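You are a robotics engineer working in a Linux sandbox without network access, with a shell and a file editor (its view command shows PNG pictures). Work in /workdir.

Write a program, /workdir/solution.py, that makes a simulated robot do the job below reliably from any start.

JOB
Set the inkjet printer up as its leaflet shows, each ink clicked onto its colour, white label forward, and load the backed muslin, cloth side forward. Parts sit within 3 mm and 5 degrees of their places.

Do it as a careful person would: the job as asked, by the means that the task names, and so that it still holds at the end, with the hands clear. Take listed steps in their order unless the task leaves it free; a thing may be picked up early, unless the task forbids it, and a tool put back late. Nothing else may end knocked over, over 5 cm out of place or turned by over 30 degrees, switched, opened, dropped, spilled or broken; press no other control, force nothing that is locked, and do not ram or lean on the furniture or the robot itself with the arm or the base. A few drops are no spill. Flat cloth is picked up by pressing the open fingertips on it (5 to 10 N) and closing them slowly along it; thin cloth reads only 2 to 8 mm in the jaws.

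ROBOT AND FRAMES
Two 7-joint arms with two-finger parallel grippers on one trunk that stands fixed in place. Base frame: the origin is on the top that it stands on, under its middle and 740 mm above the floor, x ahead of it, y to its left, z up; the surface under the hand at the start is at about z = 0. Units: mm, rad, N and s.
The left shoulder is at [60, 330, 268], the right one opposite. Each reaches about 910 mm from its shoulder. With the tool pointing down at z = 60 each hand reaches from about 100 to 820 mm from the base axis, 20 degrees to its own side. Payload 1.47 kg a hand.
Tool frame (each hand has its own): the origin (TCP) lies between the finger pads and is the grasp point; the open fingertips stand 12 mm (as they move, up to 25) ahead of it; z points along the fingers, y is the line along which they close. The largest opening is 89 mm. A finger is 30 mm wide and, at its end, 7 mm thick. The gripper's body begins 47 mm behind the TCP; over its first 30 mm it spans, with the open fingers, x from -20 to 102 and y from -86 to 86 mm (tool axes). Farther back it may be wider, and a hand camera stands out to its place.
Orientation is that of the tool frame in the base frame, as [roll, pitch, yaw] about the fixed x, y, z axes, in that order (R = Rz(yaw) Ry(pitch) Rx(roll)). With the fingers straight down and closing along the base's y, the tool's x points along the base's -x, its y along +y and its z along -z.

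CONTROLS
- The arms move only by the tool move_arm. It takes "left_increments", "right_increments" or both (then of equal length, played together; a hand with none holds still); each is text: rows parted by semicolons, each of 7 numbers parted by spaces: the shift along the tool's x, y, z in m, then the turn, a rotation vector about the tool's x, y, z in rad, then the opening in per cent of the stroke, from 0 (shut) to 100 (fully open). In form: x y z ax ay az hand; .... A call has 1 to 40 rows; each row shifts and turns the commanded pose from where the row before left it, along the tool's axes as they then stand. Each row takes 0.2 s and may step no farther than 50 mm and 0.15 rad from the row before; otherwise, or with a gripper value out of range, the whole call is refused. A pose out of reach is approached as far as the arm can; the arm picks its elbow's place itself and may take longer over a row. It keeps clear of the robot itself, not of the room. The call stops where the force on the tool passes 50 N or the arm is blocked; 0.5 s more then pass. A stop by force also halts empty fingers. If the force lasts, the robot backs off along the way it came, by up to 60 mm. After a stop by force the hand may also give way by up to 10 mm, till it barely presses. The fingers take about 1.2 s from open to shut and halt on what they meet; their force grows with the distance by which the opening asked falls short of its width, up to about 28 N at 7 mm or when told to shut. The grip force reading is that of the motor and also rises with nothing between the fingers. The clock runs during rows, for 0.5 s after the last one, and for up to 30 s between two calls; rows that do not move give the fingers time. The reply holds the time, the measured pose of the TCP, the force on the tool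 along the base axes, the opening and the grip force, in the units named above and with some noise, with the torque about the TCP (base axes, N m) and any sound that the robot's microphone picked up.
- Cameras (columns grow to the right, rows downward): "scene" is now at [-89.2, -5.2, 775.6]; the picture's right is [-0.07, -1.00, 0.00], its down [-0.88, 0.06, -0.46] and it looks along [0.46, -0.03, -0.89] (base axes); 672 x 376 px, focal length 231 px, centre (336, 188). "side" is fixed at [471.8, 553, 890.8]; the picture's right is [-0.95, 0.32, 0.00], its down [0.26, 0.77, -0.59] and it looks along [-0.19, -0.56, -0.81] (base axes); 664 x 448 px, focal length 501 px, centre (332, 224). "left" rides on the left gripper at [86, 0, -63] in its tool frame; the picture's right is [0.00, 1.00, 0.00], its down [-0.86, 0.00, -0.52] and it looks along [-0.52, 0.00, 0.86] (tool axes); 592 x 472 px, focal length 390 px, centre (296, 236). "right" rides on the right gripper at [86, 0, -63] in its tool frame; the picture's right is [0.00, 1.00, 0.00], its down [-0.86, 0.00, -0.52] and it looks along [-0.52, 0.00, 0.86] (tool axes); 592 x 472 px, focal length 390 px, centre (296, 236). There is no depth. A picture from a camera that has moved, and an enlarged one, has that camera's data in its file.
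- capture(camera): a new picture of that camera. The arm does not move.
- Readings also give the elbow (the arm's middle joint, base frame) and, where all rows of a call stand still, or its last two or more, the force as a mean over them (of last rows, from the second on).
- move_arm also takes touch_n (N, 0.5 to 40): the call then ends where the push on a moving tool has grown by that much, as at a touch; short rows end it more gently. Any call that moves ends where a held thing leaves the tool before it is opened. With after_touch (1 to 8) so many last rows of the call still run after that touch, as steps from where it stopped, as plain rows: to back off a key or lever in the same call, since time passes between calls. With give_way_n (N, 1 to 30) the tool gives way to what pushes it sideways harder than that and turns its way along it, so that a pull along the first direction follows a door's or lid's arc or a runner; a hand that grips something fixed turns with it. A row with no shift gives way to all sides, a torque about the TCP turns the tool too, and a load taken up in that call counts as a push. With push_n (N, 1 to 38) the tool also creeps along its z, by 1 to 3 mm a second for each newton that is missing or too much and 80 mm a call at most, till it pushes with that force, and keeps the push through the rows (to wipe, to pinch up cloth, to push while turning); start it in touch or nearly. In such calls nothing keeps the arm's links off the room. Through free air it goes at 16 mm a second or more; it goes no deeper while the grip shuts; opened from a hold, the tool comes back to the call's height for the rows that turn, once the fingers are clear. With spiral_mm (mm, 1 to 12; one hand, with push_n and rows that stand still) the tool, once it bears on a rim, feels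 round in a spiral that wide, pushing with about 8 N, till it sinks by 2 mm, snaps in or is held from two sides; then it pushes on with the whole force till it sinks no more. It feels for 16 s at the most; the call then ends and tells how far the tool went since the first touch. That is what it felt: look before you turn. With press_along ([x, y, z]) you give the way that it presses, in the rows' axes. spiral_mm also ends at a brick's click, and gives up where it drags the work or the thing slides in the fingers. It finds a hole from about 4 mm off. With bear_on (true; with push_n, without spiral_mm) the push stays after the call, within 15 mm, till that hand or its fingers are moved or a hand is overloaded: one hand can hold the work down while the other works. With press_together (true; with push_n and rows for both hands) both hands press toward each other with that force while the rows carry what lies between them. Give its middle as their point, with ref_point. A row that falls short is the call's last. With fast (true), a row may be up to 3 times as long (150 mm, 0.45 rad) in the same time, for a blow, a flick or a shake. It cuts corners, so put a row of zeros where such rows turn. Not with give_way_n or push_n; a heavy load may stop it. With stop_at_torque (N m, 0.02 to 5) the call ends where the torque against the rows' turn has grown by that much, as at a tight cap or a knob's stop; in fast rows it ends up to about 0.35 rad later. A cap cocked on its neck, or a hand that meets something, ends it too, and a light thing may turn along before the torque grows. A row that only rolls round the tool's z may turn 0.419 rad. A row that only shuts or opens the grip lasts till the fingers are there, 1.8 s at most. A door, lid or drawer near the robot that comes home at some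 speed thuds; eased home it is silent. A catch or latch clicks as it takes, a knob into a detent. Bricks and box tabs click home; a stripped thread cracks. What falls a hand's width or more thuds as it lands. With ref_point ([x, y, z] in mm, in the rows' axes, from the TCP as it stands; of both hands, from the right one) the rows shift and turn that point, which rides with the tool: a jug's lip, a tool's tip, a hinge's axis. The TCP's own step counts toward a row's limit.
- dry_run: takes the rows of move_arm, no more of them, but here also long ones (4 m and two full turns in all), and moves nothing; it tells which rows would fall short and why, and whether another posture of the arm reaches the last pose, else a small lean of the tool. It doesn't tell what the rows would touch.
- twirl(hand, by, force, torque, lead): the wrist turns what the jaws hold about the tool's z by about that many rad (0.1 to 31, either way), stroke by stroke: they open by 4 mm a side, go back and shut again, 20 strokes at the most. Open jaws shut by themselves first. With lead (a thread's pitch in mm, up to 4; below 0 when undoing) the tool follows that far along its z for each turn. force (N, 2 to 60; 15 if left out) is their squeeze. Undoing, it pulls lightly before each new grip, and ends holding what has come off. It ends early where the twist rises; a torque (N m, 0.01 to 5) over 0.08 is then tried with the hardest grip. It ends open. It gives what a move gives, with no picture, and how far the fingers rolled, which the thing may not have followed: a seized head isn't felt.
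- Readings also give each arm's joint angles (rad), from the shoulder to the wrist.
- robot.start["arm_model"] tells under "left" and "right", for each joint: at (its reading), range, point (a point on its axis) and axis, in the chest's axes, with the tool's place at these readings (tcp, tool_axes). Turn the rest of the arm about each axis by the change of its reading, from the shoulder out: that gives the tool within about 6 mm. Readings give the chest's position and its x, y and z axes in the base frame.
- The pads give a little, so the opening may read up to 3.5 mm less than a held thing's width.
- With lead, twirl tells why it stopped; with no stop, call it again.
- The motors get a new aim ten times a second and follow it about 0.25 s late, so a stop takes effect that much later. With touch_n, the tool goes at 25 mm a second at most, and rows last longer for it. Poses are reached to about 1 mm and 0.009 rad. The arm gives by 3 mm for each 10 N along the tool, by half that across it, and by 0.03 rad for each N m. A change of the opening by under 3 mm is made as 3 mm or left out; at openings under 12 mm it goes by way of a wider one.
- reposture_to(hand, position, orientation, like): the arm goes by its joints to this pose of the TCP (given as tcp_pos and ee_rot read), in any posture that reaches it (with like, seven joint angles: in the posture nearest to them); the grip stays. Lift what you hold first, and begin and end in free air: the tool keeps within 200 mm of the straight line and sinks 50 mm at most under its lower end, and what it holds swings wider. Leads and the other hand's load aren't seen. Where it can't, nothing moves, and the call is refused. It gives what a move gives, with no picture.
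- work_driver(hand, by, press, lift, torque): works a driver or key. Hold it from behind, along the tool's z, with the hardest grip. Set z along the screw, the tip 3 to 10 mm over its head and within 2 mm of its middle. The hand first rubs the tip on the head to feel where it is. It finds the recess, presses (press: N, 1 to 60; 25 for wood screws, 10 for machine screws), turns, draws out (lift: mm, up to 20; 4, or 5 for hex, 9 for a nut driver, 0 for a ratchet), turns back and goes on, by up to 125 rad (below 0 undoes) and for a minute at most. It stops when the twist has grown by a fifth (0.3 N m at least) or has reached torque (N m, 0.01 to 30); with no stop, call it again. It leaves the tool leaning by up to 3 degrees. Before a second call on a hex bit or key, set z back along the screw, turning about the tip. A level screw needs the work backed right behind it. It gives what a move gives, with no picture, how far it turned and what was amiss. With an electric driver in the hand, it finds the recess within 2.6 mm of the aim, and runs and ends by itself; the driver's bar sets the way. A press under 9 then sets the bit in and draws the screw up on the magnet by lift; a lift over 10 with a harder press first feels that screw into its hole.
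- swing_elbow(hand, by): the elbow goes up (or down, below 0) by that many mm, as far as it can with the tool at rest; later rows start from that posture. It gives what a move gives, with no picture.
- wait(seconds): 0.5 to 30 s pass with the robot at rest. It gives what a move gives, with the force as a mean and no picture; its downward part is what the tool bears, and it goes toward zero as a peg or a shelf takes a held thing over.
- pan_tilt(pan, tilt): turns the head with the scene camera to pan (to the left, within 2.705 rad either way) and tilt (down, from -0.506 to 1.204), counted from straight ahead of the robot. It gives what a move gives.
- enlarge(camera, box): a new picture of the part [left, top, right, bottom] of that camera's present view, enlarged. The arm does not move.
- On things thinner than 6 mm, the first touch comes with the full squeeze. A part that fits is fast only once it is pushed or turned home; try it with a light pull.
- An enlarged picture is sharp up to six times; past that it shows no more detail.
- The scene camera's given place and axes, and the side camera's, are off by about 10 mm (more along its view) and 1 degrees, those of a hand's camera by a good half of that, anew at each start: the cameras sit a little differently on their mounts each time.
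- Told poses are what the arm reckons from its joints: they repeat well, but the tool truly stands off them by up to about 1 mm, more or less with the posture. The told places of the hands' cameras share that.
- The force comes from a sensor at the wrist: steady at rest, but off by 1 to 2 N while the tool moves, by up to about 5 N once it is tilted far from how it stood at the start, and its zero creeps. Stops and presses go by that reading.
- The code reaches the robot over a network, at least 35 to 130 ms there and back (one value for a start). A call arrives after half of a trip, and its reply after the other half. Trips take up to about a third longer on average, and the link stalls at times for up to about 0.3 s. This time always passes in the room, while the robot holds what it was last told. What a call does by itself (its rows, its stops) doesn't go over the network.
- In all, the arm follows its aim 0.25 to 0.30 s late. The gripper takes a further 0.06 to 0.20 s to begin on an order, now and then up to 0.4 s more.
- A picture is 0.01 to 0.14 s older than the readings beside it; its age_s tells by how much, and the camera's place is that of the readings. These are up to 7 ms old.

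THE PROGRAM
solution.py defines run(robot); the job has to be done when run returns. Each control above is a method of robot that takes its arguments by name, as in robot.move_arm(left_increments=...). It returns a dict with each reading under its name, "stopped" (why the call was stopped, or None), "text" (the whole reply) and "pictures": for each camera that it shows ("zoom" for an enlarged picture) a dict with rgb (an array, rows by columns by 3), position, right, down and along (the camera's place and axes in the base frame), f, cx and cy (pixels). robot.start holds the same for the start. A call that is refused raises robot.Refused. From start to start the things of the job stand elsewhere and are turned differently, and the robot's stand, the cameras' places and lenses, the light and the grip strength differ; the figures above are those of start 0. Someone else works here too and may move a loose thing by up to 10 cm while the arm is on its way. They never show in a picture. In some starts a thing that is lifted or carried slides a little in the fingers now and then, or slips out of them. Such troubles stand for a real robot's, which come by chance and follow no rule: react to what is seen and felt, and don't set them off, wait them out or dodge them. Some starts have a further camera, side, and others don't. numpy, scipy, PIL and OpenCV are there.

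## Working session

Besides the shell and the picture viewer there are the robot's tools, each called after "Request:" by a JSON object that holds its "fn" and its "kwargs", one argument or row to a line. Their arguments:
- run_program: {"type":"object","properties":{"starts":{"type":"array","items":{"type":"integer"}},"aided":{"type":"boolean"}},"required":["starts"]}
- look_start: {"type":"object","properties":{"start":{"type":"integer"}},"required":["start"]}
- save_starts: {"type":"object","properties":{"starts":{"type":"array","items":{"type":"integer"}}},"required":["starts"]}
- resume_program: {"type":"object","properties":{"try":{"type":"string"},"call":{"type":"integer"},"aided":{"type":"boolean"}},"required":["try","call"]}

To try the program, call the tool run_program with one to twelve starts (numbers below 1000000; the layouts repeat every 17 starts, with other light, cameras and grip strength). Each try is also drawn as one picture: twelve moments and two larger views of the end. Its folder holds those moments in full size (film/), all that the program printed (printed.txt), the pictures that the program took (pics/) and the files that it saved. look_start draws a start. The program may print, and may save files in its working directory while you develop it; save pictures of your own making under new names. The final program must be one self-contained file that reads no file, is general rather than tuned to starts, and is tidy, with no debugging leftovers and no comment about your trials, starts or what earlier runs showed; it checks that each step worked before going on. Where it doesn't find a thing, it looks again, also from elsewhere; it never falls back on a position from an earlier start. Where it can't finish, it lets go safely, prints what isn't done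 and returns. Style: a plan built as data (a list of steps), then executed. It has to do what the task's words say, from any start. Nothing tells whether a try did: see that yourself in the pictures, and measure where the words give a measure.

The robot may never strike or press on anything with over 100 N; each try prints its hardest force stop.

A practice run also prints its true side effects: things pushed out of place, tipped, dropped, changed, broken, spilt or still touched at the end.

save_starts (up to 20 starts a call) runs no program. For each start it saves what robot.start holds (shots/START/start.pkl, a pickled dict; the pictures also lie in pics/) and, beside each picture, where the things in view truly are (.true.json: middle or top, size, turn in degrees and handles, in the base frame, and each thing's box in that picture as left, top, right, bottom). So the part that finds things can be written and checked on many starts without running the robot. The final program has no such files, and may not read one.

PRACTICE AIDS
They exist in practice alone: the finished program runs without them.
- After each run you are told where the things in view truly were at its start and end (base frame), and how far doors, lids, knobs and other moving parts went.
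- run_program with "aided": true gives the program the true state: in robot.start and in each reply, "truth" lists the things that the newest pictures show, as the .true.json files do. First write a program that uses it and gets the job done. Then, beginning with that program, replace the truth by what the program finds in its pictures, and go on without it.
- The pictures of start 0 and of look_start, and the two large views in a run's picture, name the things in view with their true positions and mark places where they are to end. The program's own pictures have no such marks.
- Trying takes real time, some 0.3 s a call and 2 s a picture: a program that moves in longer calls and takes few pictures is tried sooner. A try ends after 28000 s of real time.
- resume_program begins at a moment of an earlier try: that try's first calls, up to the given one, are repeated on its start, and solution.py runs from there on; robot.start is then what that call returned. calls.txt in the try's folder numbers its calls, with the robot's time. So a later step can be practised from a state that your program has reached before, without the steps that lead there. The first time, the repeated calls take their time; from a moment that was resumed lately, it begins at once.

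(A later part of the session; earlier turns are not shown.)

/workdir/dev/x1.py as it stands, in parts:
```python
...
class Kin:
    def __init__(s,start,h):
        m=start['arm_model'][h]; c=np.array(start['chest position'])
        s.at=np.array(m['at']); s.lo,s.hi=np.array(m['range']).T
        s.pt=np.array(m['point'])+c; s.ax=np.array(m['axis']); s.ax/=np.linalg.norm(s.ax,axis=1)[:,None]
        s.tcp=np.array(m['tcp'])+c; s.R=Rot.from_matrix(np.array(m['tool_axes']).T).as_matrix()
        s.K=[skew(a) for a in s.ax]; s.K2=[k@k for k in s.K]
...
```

View /workdir/view/m1.png

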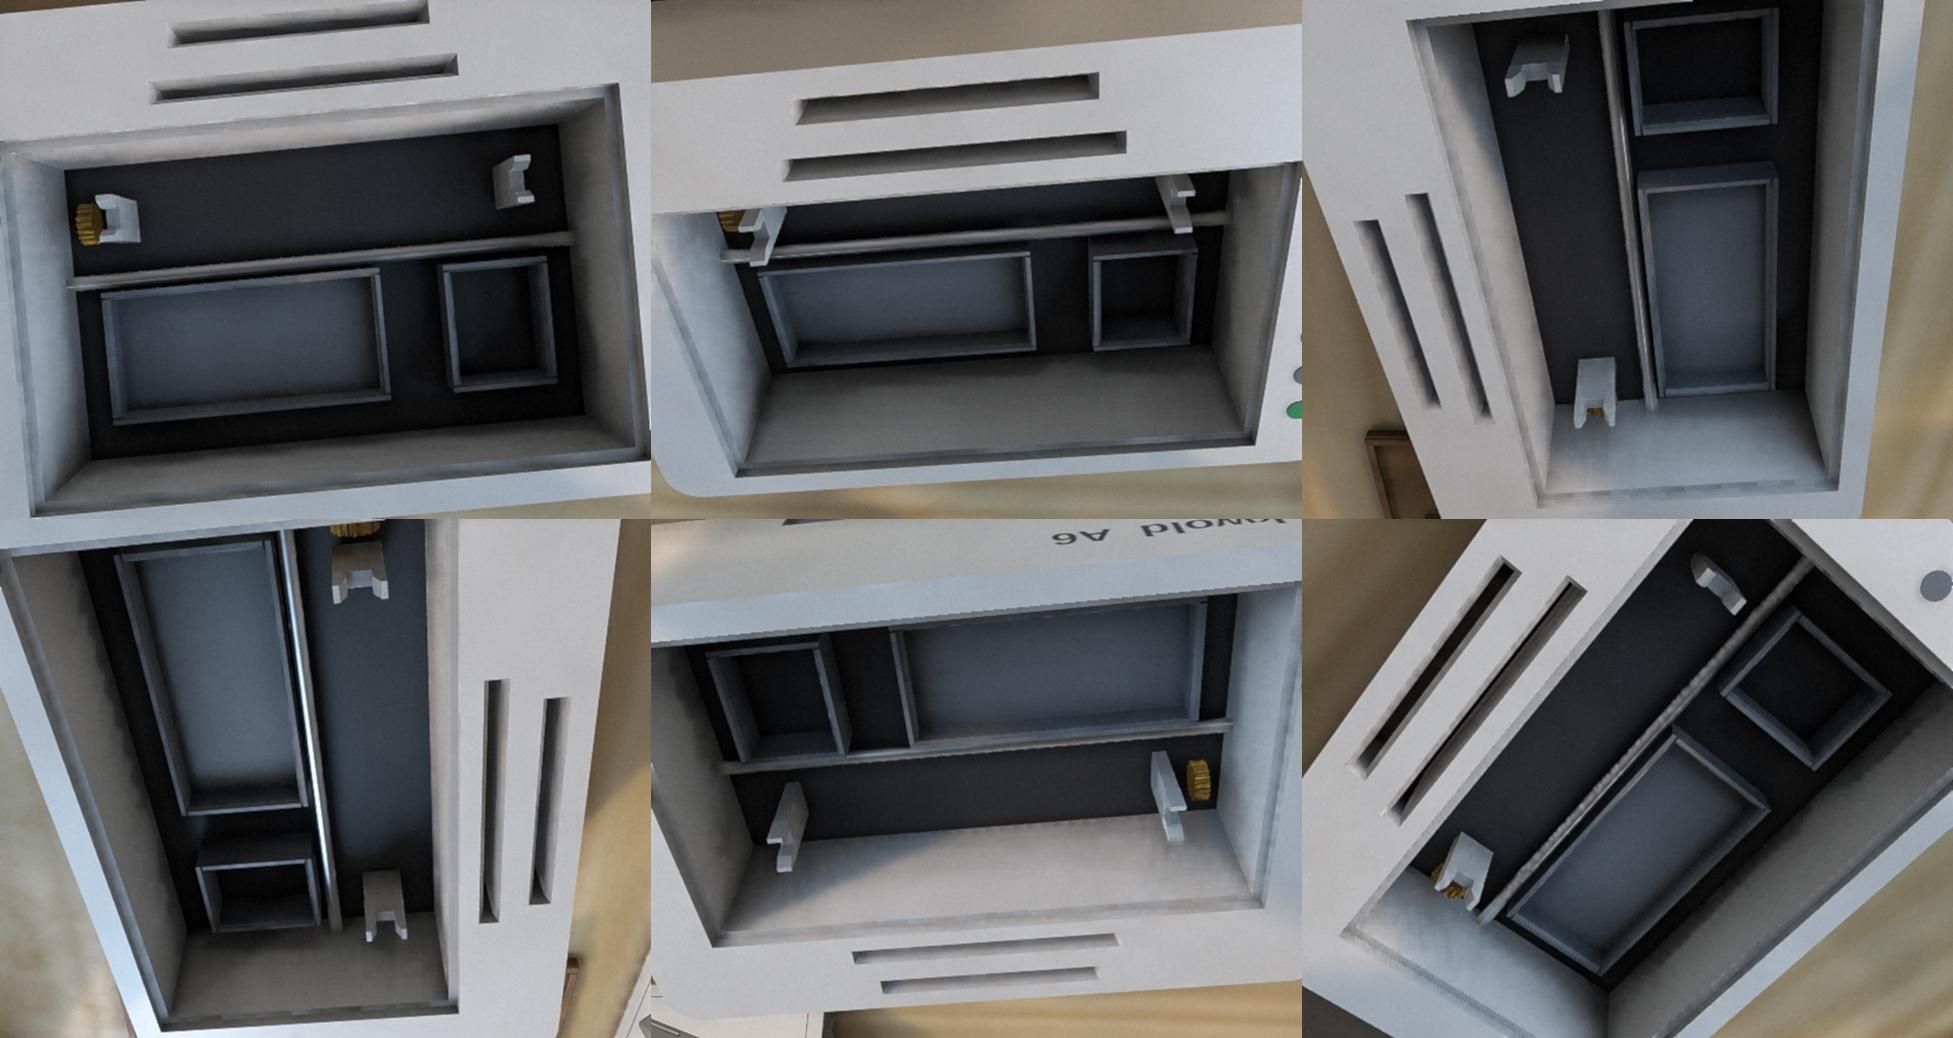

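View /workdir/view/m.png

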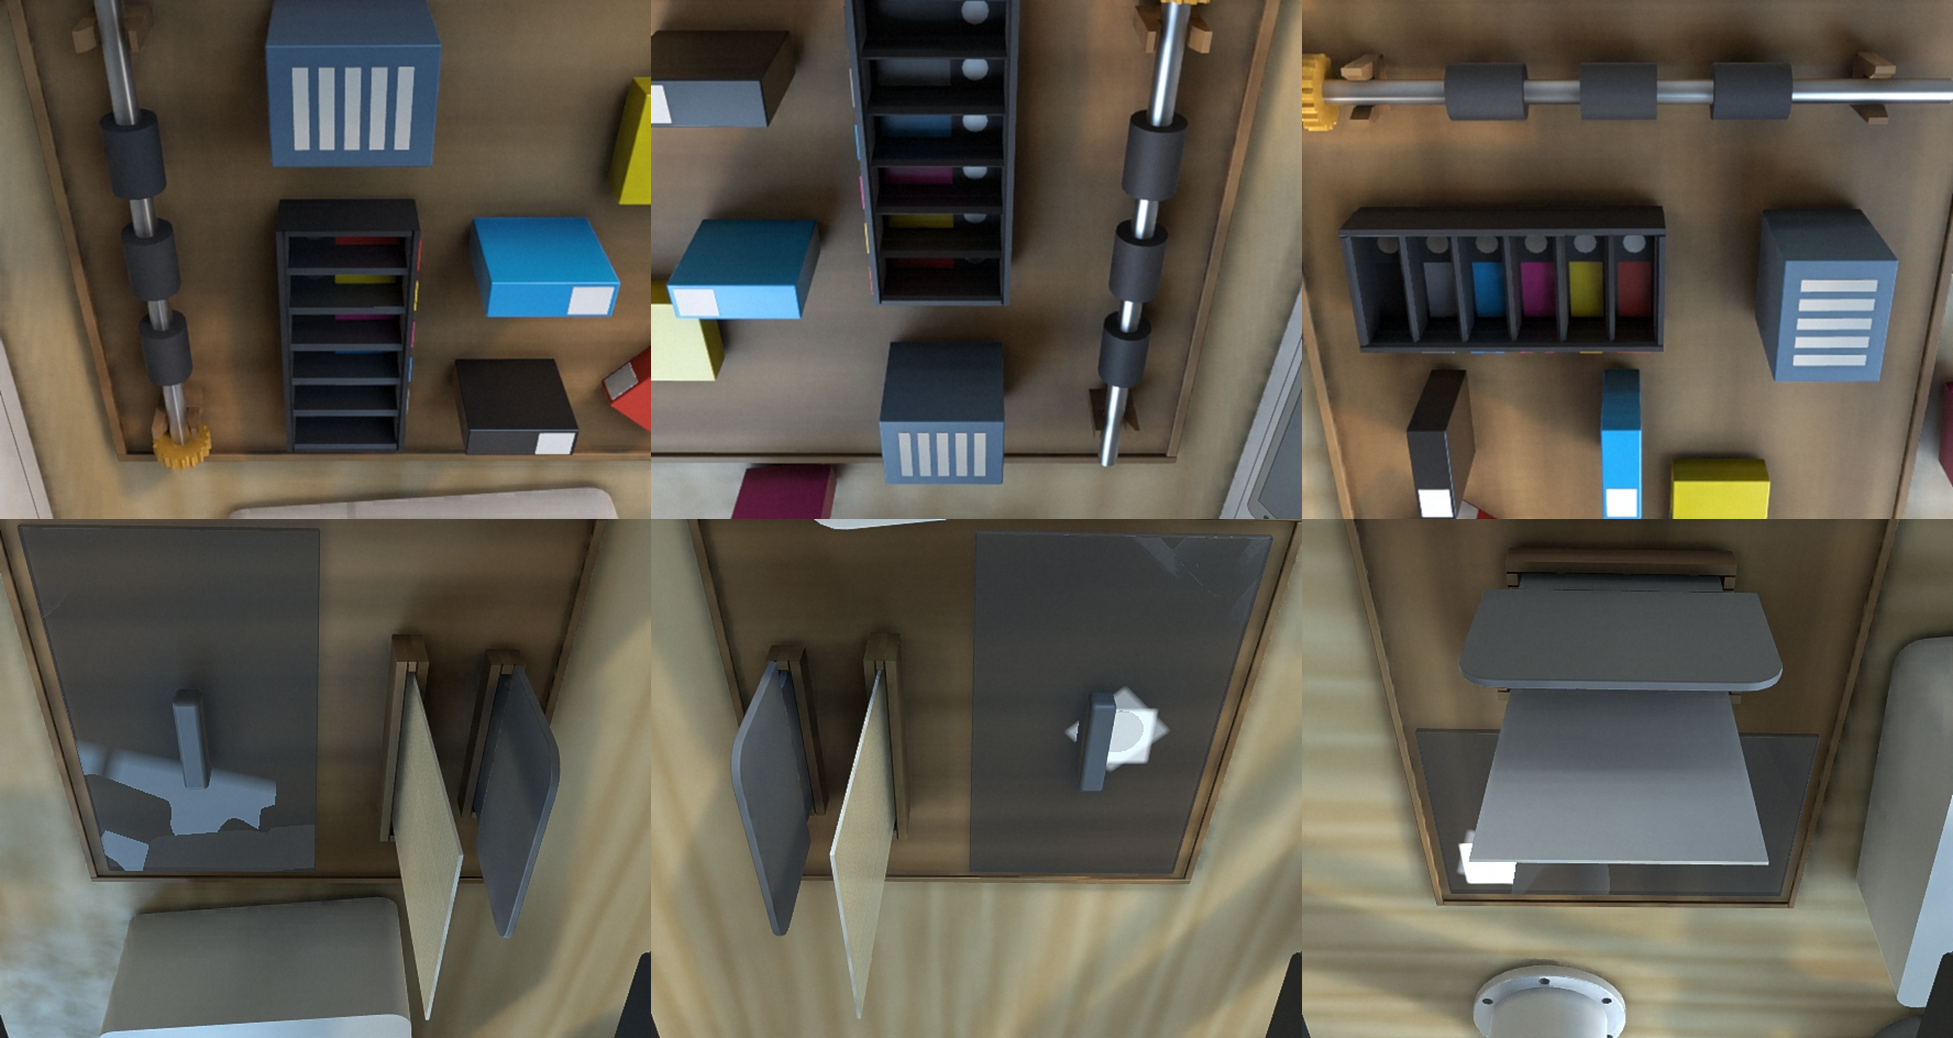

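```bash
cd /workdir; cat > dev/tools.py <<'EOF'
import numpy as np, pickle, cv2, math, glob, os
from scipy.spatial.transform import Rotation as Rot
from scipy.optimize import least_squares
from scipy import ndimage as ndi
np.set_printoptions(suppress=True,precision=2,linewidth=200)
def rz(a): return Rot.from_euler('z',a).as_matrix()
def T(p=(0,0,0),R=np.eye(3)):
    M=np.eye(4);M[:3,:3]=R;M[:3,3]=p;return M
def D(v): return T(v[:3],Rot.from_rotvec(np.array(v[3:6])/1000).as_matrix())
def camT(pic,he=np.zeros(6)):
    R=np.array([pic['right'],pic['down'],pic['along']]).T
    return T(pic['position'],Rot.from_matrix(R).as_matrix())@D(he)
def proj(pic,C,P,k1=0,fs=1):
    q=(P-C[:3,3])@C[:3,:3]; n=q[:,:2]/q[:,2:]
    n=n*(1+k1*(n**2).sum(1,keepdims=True))
    return n*pic['f']*fs+[pic['cx']-.5,pic['cy']-.5]
def ortho(pic,C,F,z,ext,res,grid=10,gain=1):
    xs=np.arange(ext[0],ext[1],1/res);ys=np.arange(ext[3],ext[2],-1/res)
    X,Y=np.meshgrid(xs,ys);P=np.c_[X.ravel(),Y.ravel(),np.full(X.size,z)]@F[:3,:3].T+F[:3,3]
    uv=proj(pic,C,P).reshape(*X.shape,2).astype(np.float32)
    im=cv2.remap(pic['rgb'],uv[...,0],uv[...,1],cv2.INTER_CUBIC)
    if gain!=1: im=(255*(im/255.)**(1/gain)).astype(np.uint8)
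    im=np.ascontiguousarray(im[...,::-1])
    if grid:
        for x in range(int(math.ceil(ext[0]/grid))*grid,int(ext[1]),grid):
            u=int(round((x-ext[0])*res))
            for y in range(int(math.ceil(ext[2]/grid))*grid,int(ext[3]),grid):
                v=int(round((ext[3]-y)*res)); cv2.circle(im,(u,v),1,(0,255,0),-1)
            if x%(2*grid)==0: cv2.putText(im,str(x),(u-10,12),0,.4,(0,255,255),1)
        for y in range(int(math.ceil(ext[2]/grid))*grid,int(ext[3]),grid):
            cv2.putText(im,str(y),(0,int((ext[3]-y)*res)+4),0,.4,(0,255,255),1)
    return im
def load(pat): return [pickle.load(open(f,'rb')) for f in sorted(glob.glob(pat))]
def box_edges(lo,hi,which='tvb'):
    (x0,y0,z0),(x1,y1,z1)=lo,hi;c=[(x0,y0),(x1,y0),(x1,y1),(x0,y1)];E=[]
    for i in range(4):
        a,b=c[i],c[(i+1)%4]
        if 't' in which:E.append([(*a,z1),(*b,z1)])
        if 'b' in which:E.append([(*a,z0),(*b,z0)])
        if 'v' in which:E.append([(*a,z0),(*a,z1)])
    return E
def rect(x0,x1,y0,y1,z): return box_edges((x0,y0,z),(x1,y1,z),'t')
def hidden(P,eye,boxes,eps=.25):
    if not len(boxes): return np.zeros(len(P),bool)
    B=np.array(boxes,float);d=eye-P;d[np.abs(d)<1e-9]=1e-9
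    t0=(B[None,:,0]+eps-P[:,None])/d[:,None];t1=(B[None,:,1]-eps-P[:,None])/d[:,None]
    a=np.minimum(t0,t1).max(2);b=np.maximum(t0,t1).min(2)
    return ((a<b)&(b>0)&(a<1)).any(1)
def dimfit(pics,model,dims,free,F0,he,pose_free=(0,1,5),he_free=True,ranges=(8,5,3,2,2),perview=0,k1_free=False,draw=None,spacing=3):
    names=list(free);dims=dict(dims)
    x=np.r_[np.zeros(6),he,0,0,[dims[n] for n in names],np.zeros(6*len(pics))]
    x0=x.copy()
    sig=np.r_[[1e3 if i in pose_free else 1e-4 for i in range(6)],[50 if he_free else 1e-4]*6,[50 if k1_free else 1e-4]*2,[5]*len(names),np.tile([.3,.3,.3,1,1,1],len(pics))*(perview or 1e-4)]
    act=np.where(sig>1e-3)[0]
    E,_=model(dims);E=np.array(E,float)
    idx=[];ts=[]
    for i,(a,b) in enumerate(E):
        n=max(2,int(np.linalg.norm(b-a)/spacing));idx+=[i]*n;ts+=list(.08+.84*(np.arange(n)+.5)/n)
    idx=np.array(idx);ts=np.array(ts)[:,None]
    def geo(x):
        d=dict(dims);d.update(zip(names,x[14:]));E,B=model(d);E=np.array(E,float)
        F=F0@D(x[:6]);P=E[idx,0]*(1-ts)+E[idx,1]*ts;Q=P+(E[idx,1]-E[idx,0])*.01
        Cs=[camT(p,x[6:12])@D(x[14+len(names)+6*k:][:6]) for k,p in enumerate(pics)]
        return F,P,Q,B,Cs
    w=lambda F,P:P@F[:3,:3].T+F[:3,3]
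    ims=[cv2.GaussianBlur(np.log(p['rgb'].astype(np.float32)+25),(0,0),.7) for p in pics]
    for rng in ranges:
        F,P,Q,B,Cs=geo(x);obs=[]
        for p,C,im in zip(pics,Cs,ims):
            eye=(np.linalg.inv(F)@C)[:3,3]
            u=proj(p,C,w(F,P),x[12]/1000,1+x[13]/1000);t=proj(p,C,w(F,Q),x[12]/1000,1+x[13]/1000)-u;t/=np.linalg.norm(t,axis=1)[:,None];n=t[:,::-1]*[1,-1]
            ok=~hidden(P,eye,B)&(u>10).all(1)&(u<np.array(im.shape[1::-1])-10).all(1)
            s=np.arange(-rng-1,rng+1.01,.25)
            prof=0
            for a in(-2,-1,0,1,2):
                g=(u[:,None]+n[:,None]*s[None,:,None]+a*t[:,None]).astype(np.float32)
                prof=prof+cv2.remap(im,g[...,0],g[...,1],cv2.INTER_CUBIC)/5
            G=np.linalg.norm(prof[:,4:]-prof[:,:-4],axis=2);s=s[2:-2]
            pk=(G[:,1:-1]>G[:,:-2])&(G[:,1:-1]>=G[:,2:])&(G[:,1:-1]>.035)
            sc=np.where(pk,np.sqrt(G[:,1:-1])*np.exp(-.5*(s[1:-1]/(rng*.6))**2),0);j=sc.argmax(1)+1;ok&=sc.max(1)>0
            r=np.arange(len(j));a,b,c=G[r,j-1],G[r,j],G[r,j+1];off=s[j]+.25*np.clip(.5*(a-c)/np.minimum(a-2*b+c,-1e-6),-1,1)
            obs.append((ok,(u+n*off[:,None])[ok],n[ok]))
        def res(y,prior=True):
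            xx=x.copy();xx[act]=y;F,P,Q,B,Cs=geo(xx);W=w(F,P)
            r=[((proj(p,C,W[ok],xx[12]/1000,1+xx[13]/1000)-m)*n).sum(1) for p,C,(ok,m,n) in zip(pics,Cs,obs)]
            return np.r_[np.concatenate(r),((xx-x0)/sig)[act]] if prior else r
        o=least_squares(res,x[act],loss='cauchy',f_scale=max(.3,rng/6),max_nfev=8);x[act]=o.x
    r=res(x[act],False);F,P,Q,B,Cs=geo(x)
    sd=np.zeros(len(x));sd[act]=np.sqrt(np.diag(np.linalg.inv(o.jac.T@o.jac)))
    print('med res',np.array([np.median(np.abs(a)) if len(a) else 0 for a in r]));print('pose',F[:3,3],np.degrees(Rot.from_matrix(F[:3,:3]).as_euler('xyz')),'he',x[6:12],'k1,f',x[12:14])
    print({n:(round(float(v),2),round(float(s),2)) for n,v,s in zip(names,x[14:],sd[14:])})
    if perview: print(x[14+len(names):].reshape(-1,6))
    dims.update(zip(names,x[14:]))
    if draw:
        out=[]
        for k in draw:
            im=cv2.resize((255*(pics[k]['rgb'][...,::-1]/255.)**.7).astype(np.uint8),None,fx=1.6,fy=1.6,interpolation=cv2.INTER_CUBIC)
            eye=(np.linalg.inv(F)@Cs[k])[:3,3]
            for u in proj(pics[k],Cs[k],w(F,P[~hidden(P,eye,B)])): cv2.circle(im,tuple(int(round(v*16)) for v in (u+.5)*1.6-.5),16,(0,255,0),-1,cv2.LINE_AA,4)
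            out.append(im)
        cv2.imwrite('/workdir/view/m.png',np.hstack(out))
    return F,x[6:12],dims
EOF
cat > dev/m1.py <<'EOF'
from tools import *
pics=load('/workdir/runs/004_start2/pr?.pkl')
F=T((321,-27,0),rz(math.radians(-85)))
cv2.imwrite('/workdir/view/m.png',np.hstack([ortho(pics[k],camT(pics[k]),F,95,(-160,160,-110,110),3) for k in (0,1)]))
EOF
cd dev; python3 m1.py
```

```text
(no output)
```

View /workdir/view/m.png

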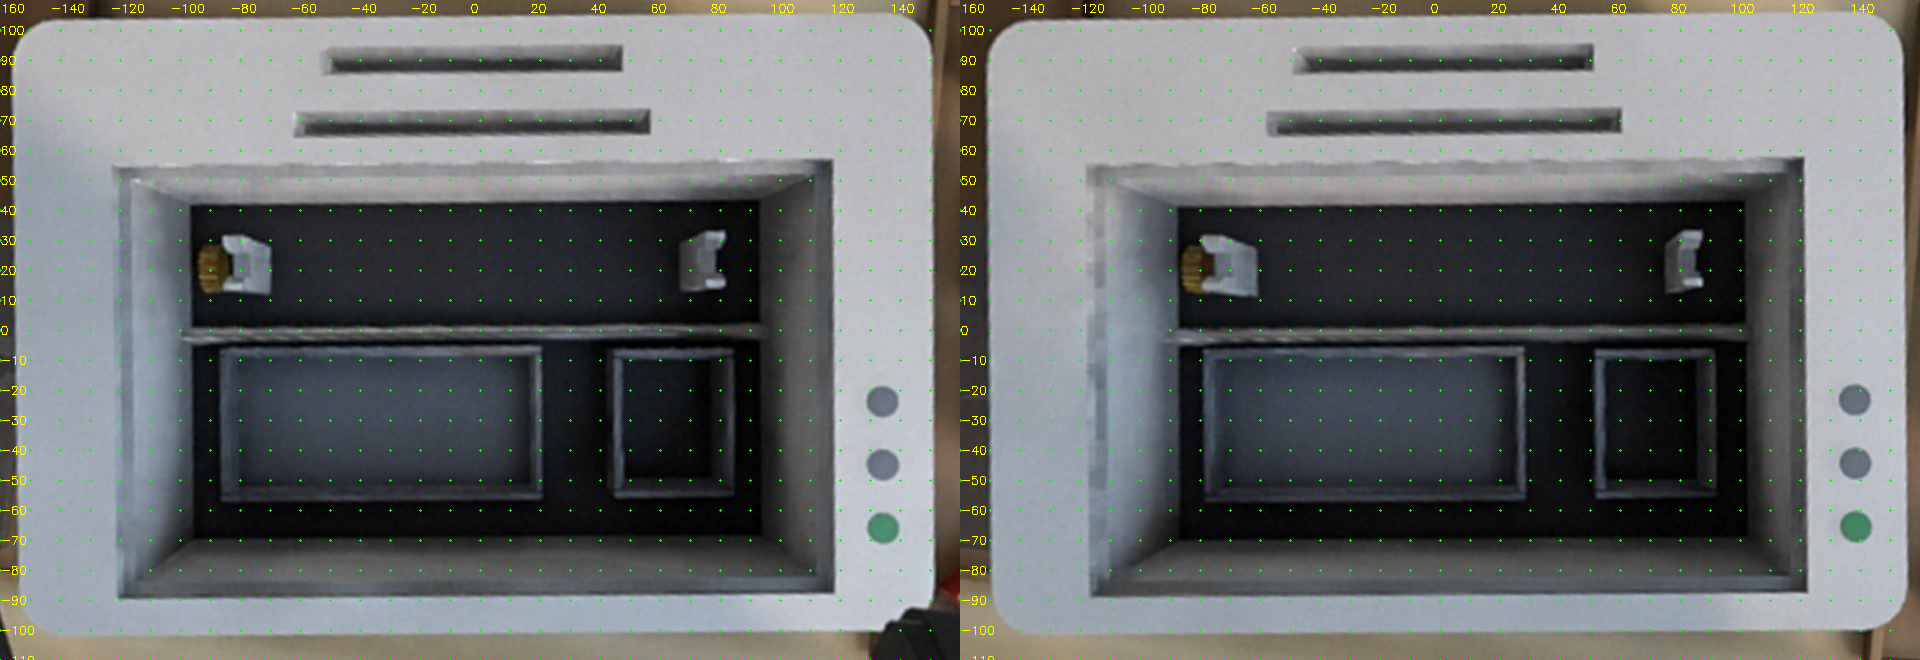

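```bash
cd /workdir/dev; cat > m1.py <<'EOF'
from tools import *
pics=load('/workdir/runs/004_start2/pr?.pkl')
F=T((321,-27,0),rz(math.radians(-85)))
def top(d):
    z=95;a,b=145,97.5
    E=[[(-a+16,s*b,z),(a-16,s*b,z)] for s in(-1,1)]+[[(s*a,-b+16,z),(s*a,b-16,z)] for s in(-1,1)]
    E+=rect(-d['cx'],d['cx'],d['cy0'],d['cy1'],z)+rect(-d['fx'],d['fx'],d['fy0'],d['fy1'],z)+rect(-d['sx'],d['sx'],d['sy0'],d['sy1'],z)
    return E,[]
dims=dict(cx=113,cy0=-85,cy1=52,fx=56,fy0=60.5,fy1=68,sx=47,sy0=80.5,sy1=88.5)
F,he,dims=dimfit(pics,top,dims,[],F,np.array([0,0,15,0,0,0.]),ranges=(14,10,8,5))
F,he,dims=dimfit(pics,top,dims,dims,F,he,ranges=(5,3,2,2))
F2,he2,dims=dimfit(pics,top,dims,dims,F,he,ranges=(3,2,2),k1_free=True,pose_free=range(6),draw=[0,4])
pickle.dump((F2,he2,dims),open('m1.pkl','wb'))
EOF
time python3 m1.py
```

```text
med res [0.41 0.37 0.35 0.5  0.37 0.43 0.36 0.43 0.24]
pose [320.46 -27.17   0.  ] [  0.     0.   -84.61] he [ 3.56 -0.98 15.69 -8.65 -3.66  0.9 ] k1,f [0. 0.]
{}
med res [0.16 0.17 0.11 0.19 0.19 0.27 0.28 0.21 0.23]
pose [320.71 -27.03   0.  ] [  0.     0.   -84.62] he [ 3.55 -0.57 15.55 -7.54 -3.66  1.02] k1,f [0. 0.]
{'cx': (113.49, 0.05), 'cy0': (-85.6, 0.05), 'cy1': (51.58, 0.08), 'fx': (56.08, 0.2), 'fy0': (60.08, 0.07), 'fy1': (67.66, 0.07), 'sx': (47.41, 0.21), 'sy0': (79.76, 0.1), 'sy1': (88.01, 0.07)}
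med res [0.16 0.14 0.1  0.14 0.2  0.32 0.24 0.16 0.24]
pose [320.91 -27.05  -0.19] [  0.16  -0.05 -84.62] he [ 3.48 -0.54 15.46 -7.31 -3.44  1.27] k1,f [-0.77  1.23]
{'cx': (113.51, 0.05), 'cy0': (-85.57, 0.06), 'cy1': (51.63, 0.09), 'fx': (56.04, 0.22), 'fy0': (60.11, 0.07), 'fy1': (67.69, 0.07), 'sx': (47.37, 0.21), 'sy0': (79.77, 0.1), 'sy1': (88.0, 0.08)}
real	0m3.104s
user	0m5.479s
sys	0m0.128s
```

View /workdir/view/m.png

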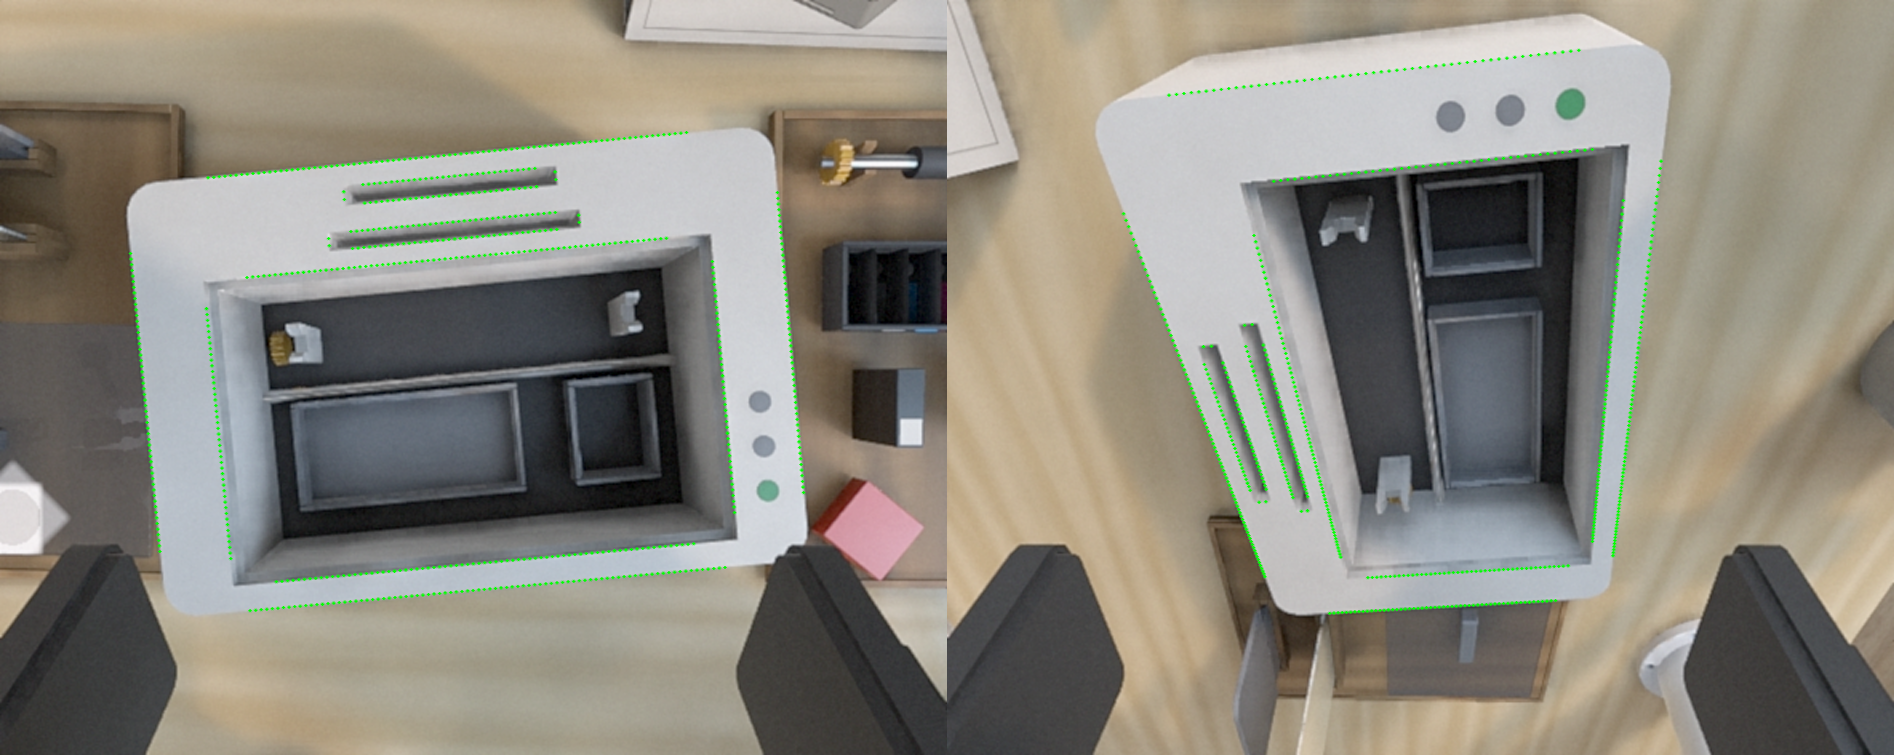

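```bash
cd /workdir/dev; sed -i 's/ims=\[cv2.GaussianBlur(np.log(p\[.rgb.\].astype(np.float32)+25),(0,0),.7) for p in pics\]/ims=[cv2.GaussianBlur(p["rgb"].astype(np.float32)\/100,(0,0),.7) for p in pics]/' tools.py; cat > m2.py <<'EOF'
from tools import *
pics=load('/workdir/runs/004_start2/pr?.pkl')+load('/workdir/runs/004_start2/pr?z.pkl')
F,he,dims=pickle.load(open('m1.pkl','rb'))
F=T((320.8,-27,0),rz(math.radians(-84.62)))
def top(d):
    z=95;a,b=d['a'],d['b']
    E=[[(-a+16,s*b,z),(a-16,s*b,z)] for s in(-1,1)]+[[(s*a,-b+16,z),(s*a,b-16,z)] for s in(-1,1)]
    E+=rect(-d['cx'],d['cx'],d['cy0'],d['cy1'],z)+rect(-d['fx'],d['fx'],d['fy0'],d['fy1'],z)+rect(-d['sx'],d['sx'],d['sy0'],d['sy1'],z)
    E+=rect(-d['wx'],d['wx'],d['wy0'],d['wy1'],d['fz'])
    B=[[(-145,-97,0),(-d['wx'],97,92)],[(d['wx'],-97,0),(145,97,92)],[(-145,-97,0),(145,d['wy0'],92)],[(-145,d['wy1'],0),(145,97,92)]]
    return E,B
dims.update(wx=110,wy0=-82,wy1=48,fz=30,a=145,b=97.5)
F,he,dims=dimfit(pics,top,dims,['wx','wy0','wy1','fz'],F,he,ranges=(14,8,5,3),he_free=False)
F,he,dims=dimfit(pics,top,dims,dims,F,he,ranges=(3,2,2),perview=1)
pickle.dump((F,he,dims),open('m2.pkl','wb'))
rows=[]
for z in (38,44,50,58):
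    rows.append(np.mean([ortho(pics[k],camT(pics[k],he),F,z,(-120,120,-80,50),4,gain=1.7) for k in (9,12,13,14)],0).astype(np.uint8))
cv2.imwrite('/workdir/view/m.png',np.vstack([np.hstack(rows[:2]),np.hstack(rows[2:])]))
EOF
time python3 m2.py
```

```text
med res [0.16 0.17 0.11 0.24 0.18 0.24 0.26 0.27 0.16 0.4  0.4  0.41 0.43 0.36 0.52 0.56 0.53 0.34]
pose [320.65 -27.14   0.  ] [  0.     0.   -84.62] he [ 3.48 -0.54 15.46 -7.31 -3.44  1.27] k1,f [0. 0.]
{'wx': (109.59, 0.04), 'wy0': (-81.63, 0.04), 'wy1': (47.58, 0.03), 'fz': (33.88, 0.09)}
med res [0.09 0.1  0.09 0.12 0.13 0.13 0.09 0.07 0.11 0.1  0.09 0.09 0.08 0.12 0.11 0.1  0.1  0.11]
pose [320.3  -26.83   0.  ] [  0.     0.   -84.51] he [ 2.95 -0.64 14.56 -8.85 -2.66 -0.34] k1,f [0. 0.]
{'cx': (114.08, 1.26), 'cy0': (-86.02, 0.95), 'cy1': (52.01, 0.57), 'fx': (56.45, 0.63), 'fy0': (59.99, 0.66), 'fy1': (68.15, 0.75), 'sx': (47.76, 0.54), 'sy0': (79.74, 0.88), 'sy1': (88.49, 0.97), 'wx': (109.86, 1.21), 'wy0': (-81.89, 0.91), 'wy1': (47.64, 0.52), 'fz': (34.05, 0.68), 'a': (145.48, 1.6), 'b': (97.75, 1.08)}
[[-0.04  0.02 -0.11 -0.2  -0.06 -0.13]
 [-0.04 -0.22 -0.25  0.17  2.43  0.05]
 [-0.02  0.06 -0.15  2.28 -0.25 -0.14]
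 [ 0.03 -0.07 -0.02 -0.55  0.11 -0.09]
 [ 0.02  0.01  0.06  0.25  1.77  1.  ]
 [ 0.09 -0.04  0.06  1.63 -0.09 -1.08]
 [-0.39  0.01  0.    2.62  2.15  0.32]
 [ 0.34 -0.05 -0.02 -0.45  0.55  0.07]
 [-0.13 -0.04 -0.05  0.98 -0.2  -0.22]
 [-0.06 -0.01  0.02 -0.02 -0.13  0.46]
 [ 0.06 -0.01 -0.04  0.56  2.18  0.25]
 [ 0.   -0.02 -0.01  2.02 -0.   -0.16]
 [-0.13 -0.   -0.   -0.37  0.6  -0.33]
 [ 0.11  0.09  0.33 -0.26  1.57  0.34]
 [ 0.31 -0.01  0.3   1.43 -0.62 -1.16]
 [-0.12  0.19  0.02  3.1   1.45  0.3 ]
 [ 0.06  0.04  0.04 -0.43  1.12  0.07]
 [ 0.02  0.24  0.03  1.88 -0.49 -0.42]]
real	0m14.337s
user	0m20.335s
sys	0m0.378s
```

View /workdir/view/m.png

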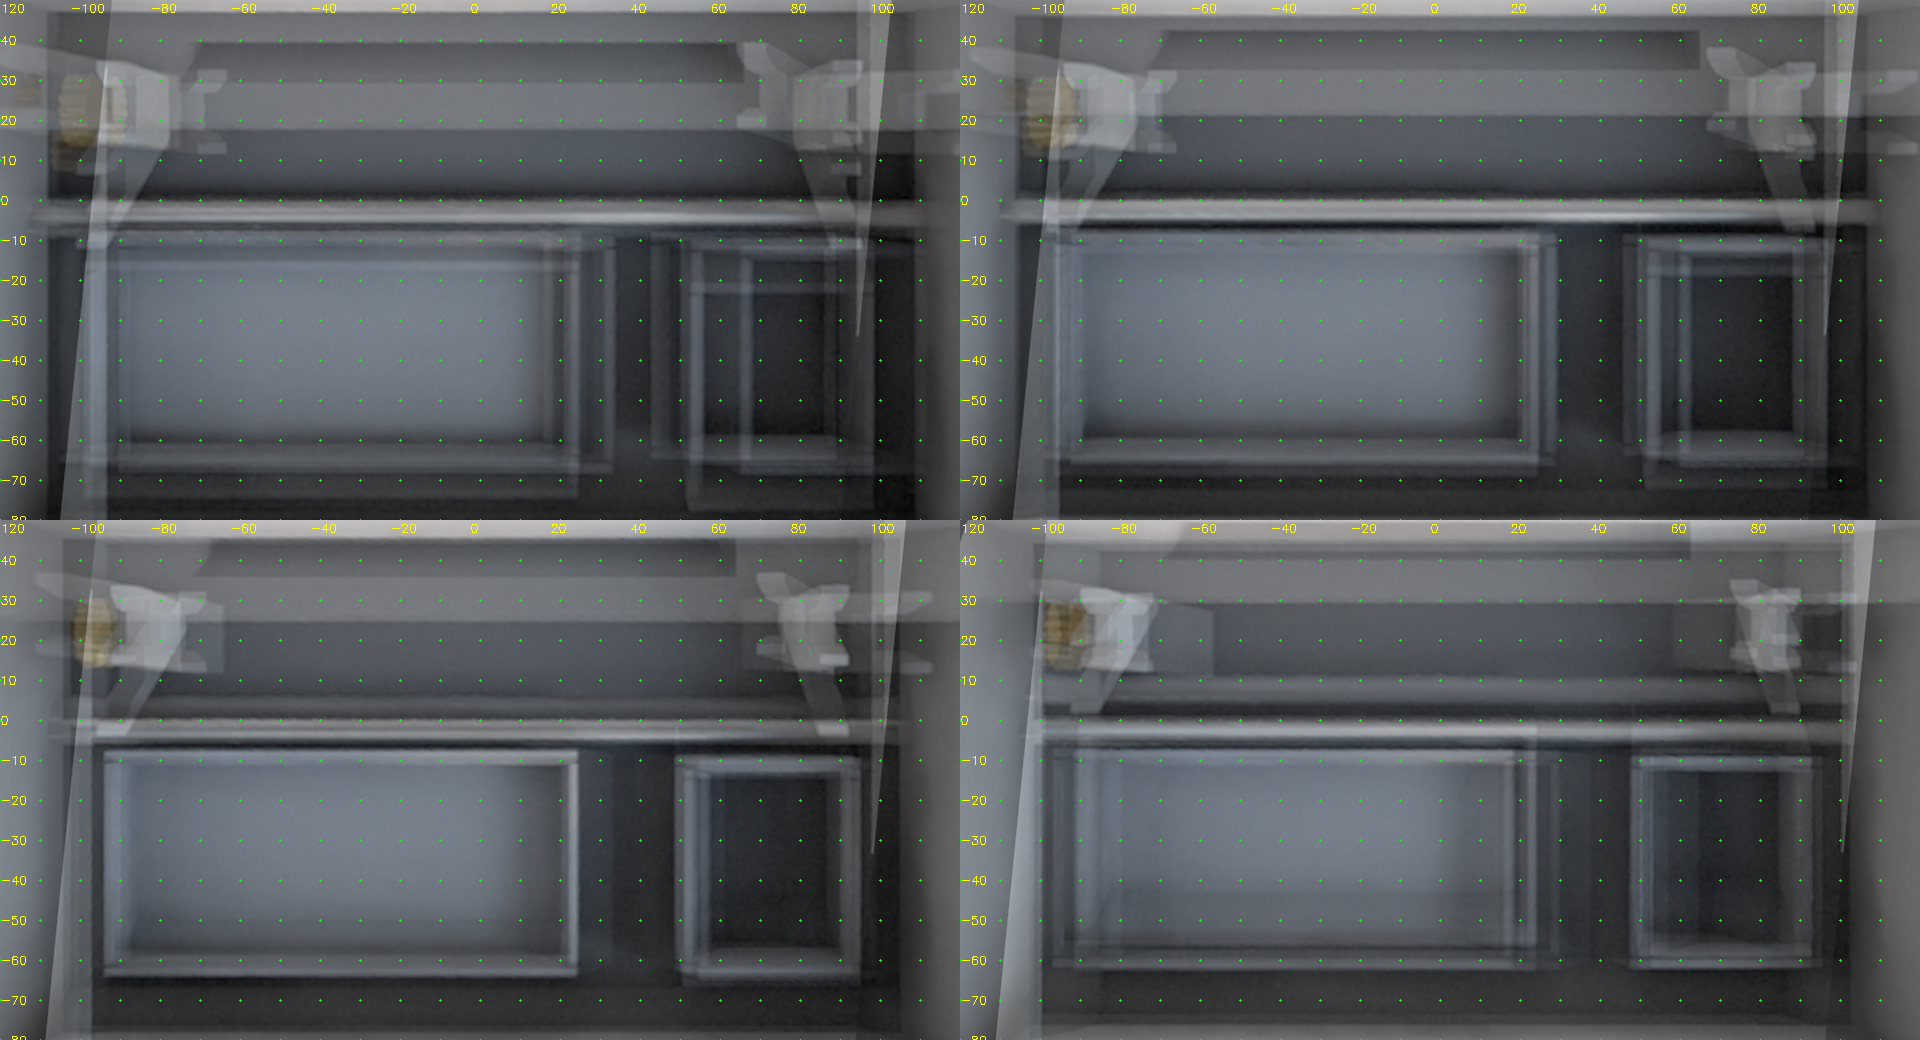

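```bash
cd /workdir/dev; cat > m3.py <<'EOF'
from tools import *
pics=load('/workdir/runs/004_start2/pr?z.pkl')
F,he,dims=pickle.load(open('m2.pkl','rb'))
F=T((320.8,-27,0),rz(math.radians(-84.62)));he=np.array([3.2,-.6,15.2,-8,-3,.5])
def top(d):
    z=95;a,b=145,97.5
    E=[[(-a+16,s*b,z),(a-16,s*b,z)] for s in(-1,1)]+[[(s*a,-b+16,z),(s*a,b-16,z)] for s in(-1,1)]
    E+=rect(-d['cx'],d['cx'],d['cy0'],d['cy1'],z)+rect(-d['fx'],d['fx'],d['fy0'],d['fy1'],z)+rect(-d['sx'],d['sx'],d['sy0'],d['sy1'],z)
    E+=rect(-d['wx'],d['wx'],d['wy0'],d['wy1'],d['fz'])
    B=[[(-145,-97,0),(-d['wx'],97,92)],[(d['wx'],-97,0),(145,97,92)],[(-145,-97,0),(145,d['wy0'],92)],[(-145,d['wy1'],0),(145,97,92)]]
    E+=rect(d['hx']-d['ha'],d['hx']+d['ha'],d['hy']-d['hb'],d['hy']+d['hb'],d['hz'])
    E+=rect(d['hx']-d['ha']+d['hw'],d['hx']+d['ha']-d['hw'],d['hy']-d['hb']+d['hw'],d['hy']+d['hb']-d['hw'],d['hz'])
    E+=rect(d['px']-d['pa'],d['px']+d['pa'],d['py']-d['pb'],d['py']+d['pb'],d['pz'])
    E+=rect(d['px']-d['pa']+d['pw'],d['px']+d['pa']-d['pw'],d['py']-d['pb']+d['pw'],d['py']+d['pb']-d['pw'],d['pz'])
    for x in (d['b0'],d['b1']):
        E+=box_edges((x-d['ba'],d['by']-d['bb'],34),(x+d['ba'],d['by']+d['bb'],d['bz']),'vb')
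        E+=rect(x-d['ba'],x+d['ba'],d['by']-d['bb'],d['by']-d['bi'],d['bz'])+rect(x-d['ba'],x+d['ba'],d['by']+d['bi'],d['by']+d['bb'],d['bz'])
        B+=[[(x-d['ba'],d['by']-d['bb'],34),(x+d['ba'],d['by']+d['bb'],d['bz']-12)]]
    return E,B
del dims['a'],dims['b']
new=dict(hx=-35,hy=-35.5,ha=59.5,hb=28.3,hz=49.5,hw=1.5,px=72,py=-36,pa=22,pb=27,pz=55.5,pw=1.5,b0=-83,b1=83,by=22,ba=3,bb=9,bz=76,bi=6)
dims.update(new)
F,he,dims=dimfit(pics,top,dims,[],F,he,ranges=(3,2),he_free=False,spacing=1.5)
F,he,dims=dimfit(pics,top,dims,new,F,he,ranges=(6,4,3,2),he_free=False,spacing=1.5)
F,he,dims=dimfit(pics,top,dims,dims,F,he,ranges=(2,2),perview=1,draw=[4,6],spacing=1.5)
pickle.dump((F,he,dims),open('m3.pkl','wb'))
EOF
time python3 m3.py | grep -v '^ *\['
```

```text
med res [0.55 0.77 0.56 0.57 0.49 0.58 0.69 0.6  0.6 ]
pose [320.6  -27.11   0.  ] [  0.     0.   -84.56] he [ 3.2 -0.6 15.2 -8.  -3.   0.5] k1,f [0. 0.]
{}
med res [0.24 0.67 0.35 0.37 0.34 0.49 0.42 0.34 0.42]
pose [320.61 -27.12   0.  ] [  0.     0.   -84.58] he [ 3.2 -0.6 15.2 -8.  -3.   0.5] k1,f [0. 0.]
{'hx': (-35.03, 0.03), 'hy': (-35.94, 0.03), 'ha': (59.17, 0.03), 'hb': (28.28, 0.03), 'hz': (49.05, 0.06), 'hw': (0.0, 0.03), 'px': (71.94, 0.04), 'py': (-35.87, 0.03), 'pa': (21.69, 0.03), 'pb': (26.65, 0.03), 'pz': (54.1, 0.06), 'pw': (-0.0, 0.04), 'b0': (-82.09, 0.05), 'b1': (81.83, 0.05), 'by': (21.93, 0.03), 'ba': (3.09, 0.03), 'bb': (9.17, 0.03), 'bz': (74.2, 0.15), 'bi': (6.92, 0.07)}
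med res [0.08 0.09 0.08 0.09 0.12 0.12 0.1  0.08 0.08]
pose [320.25 -26.82   0.  ] [  0.     0.   -84.56] he [ 3.01 -0.54 15.3  -7.86 -2.8   0.71] k1,f [0. 0.]
{'cx': (113.82, 0.03), 'cy0': (-85.83, 0.02), 'cy1': (51.94, 0.02), 'fx': (56.35, 0.07), 'fy0': (59.81, 0.02), 'fy1': (68.03, 0.03), 'sx': (47.69, 0.07), 'sy0': (79.53, 0.03), 'sy1': (88.32, 0.03), 'wx': (109.6, 0.04), 'wy0': (-81.71, 0.04), 'wy1': (47.53, 0.03), 'fz': (34.22, 0.08), 'hx': (-34.95, 0.02), 'hy': (-35.93, 0.02), 'ha': (59.12, 0.02), 'hb': (28.21, 0.02), 'hz': (49.19, 0.05), 'hw': (0.0, 0.02), 'px': (71.94, 0.03), 'py': (-35.98, 0.02), 'pa': (21.66, 0.02), 'pb': (26.69, 0.02), 'pz': (54.11, 0.05), 'pw': (-0.0, 0.02), 'b0': (-81.95, 0.04), 'b1': (81.96, 0.04), 'by': (21.94, 0.02), 'ba': (3.1, 0.03), 'bb': (9.14, 0.02), 'bz': (74.12, 0.09), 'bi': (6.87, 0.05)}
real	0m9.478s
user	0m14.337s
sys	0m0.307s
```

View /workdir/view/m.png

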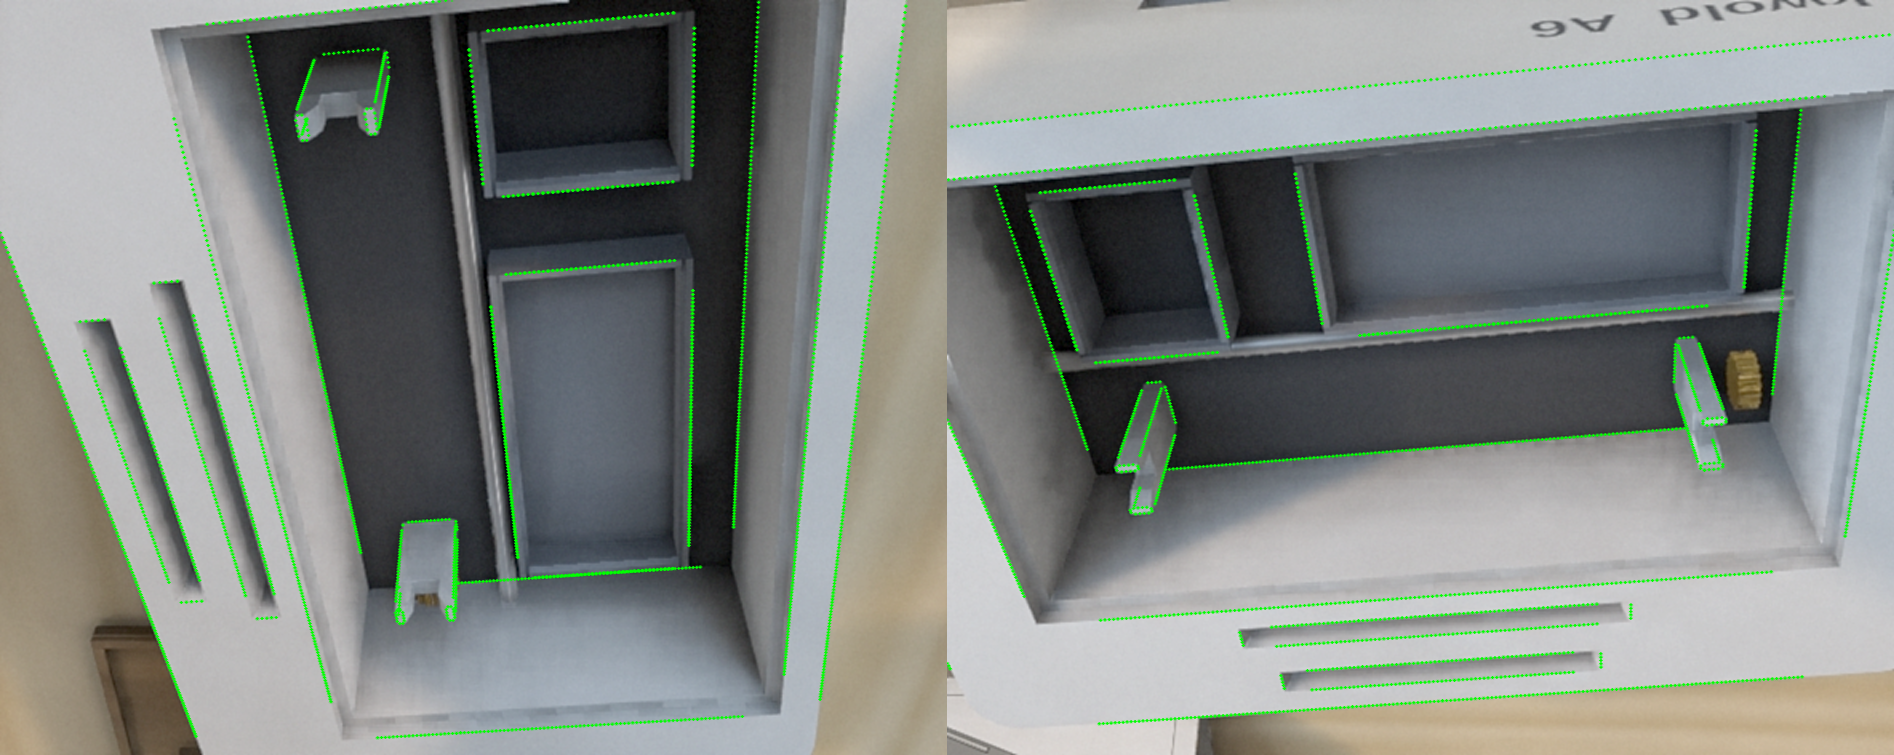

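```bash
cd /workdir/dev; cat > m4.py <<'EOF'
from tools import *
pics=load('/workdir/runs/004_start2/tr?z.pkl');full=load('/workdir/runs/004_start2/tr?.pkl')
he=np.array([3.1,-.55,15.25,-7.9,-2.9,.6])
F=T((370,-290,6),rz(math.radians(-90)))
a=ortho(pics[0],camT(pics[0],he),F,22,(-65,65,-32,32),7,gain=2)
b=ortho(pics[2],camT(pics[2],he),F,22,(-65,65,-32,32),7,gain=2)
F=T((440,-330,22),rz(math.radians(-90)))
c=ortho(full[0],camT(full[0],he),F,0,(-130,130,-25,25),7,gain=1.3)
F=T((335,-330,0),rz(math.radians(-90)))
d=ortho(full[0],camT(full[0],he),F,12,(-130,130,-150,-110),7,gain=1.3)
cv2.imwrite('/workdir/view/m.png',np.vstack([np.hstack([a,b]),c,d]))
EOF
python3 m4.py
```

```text
(no output)
```

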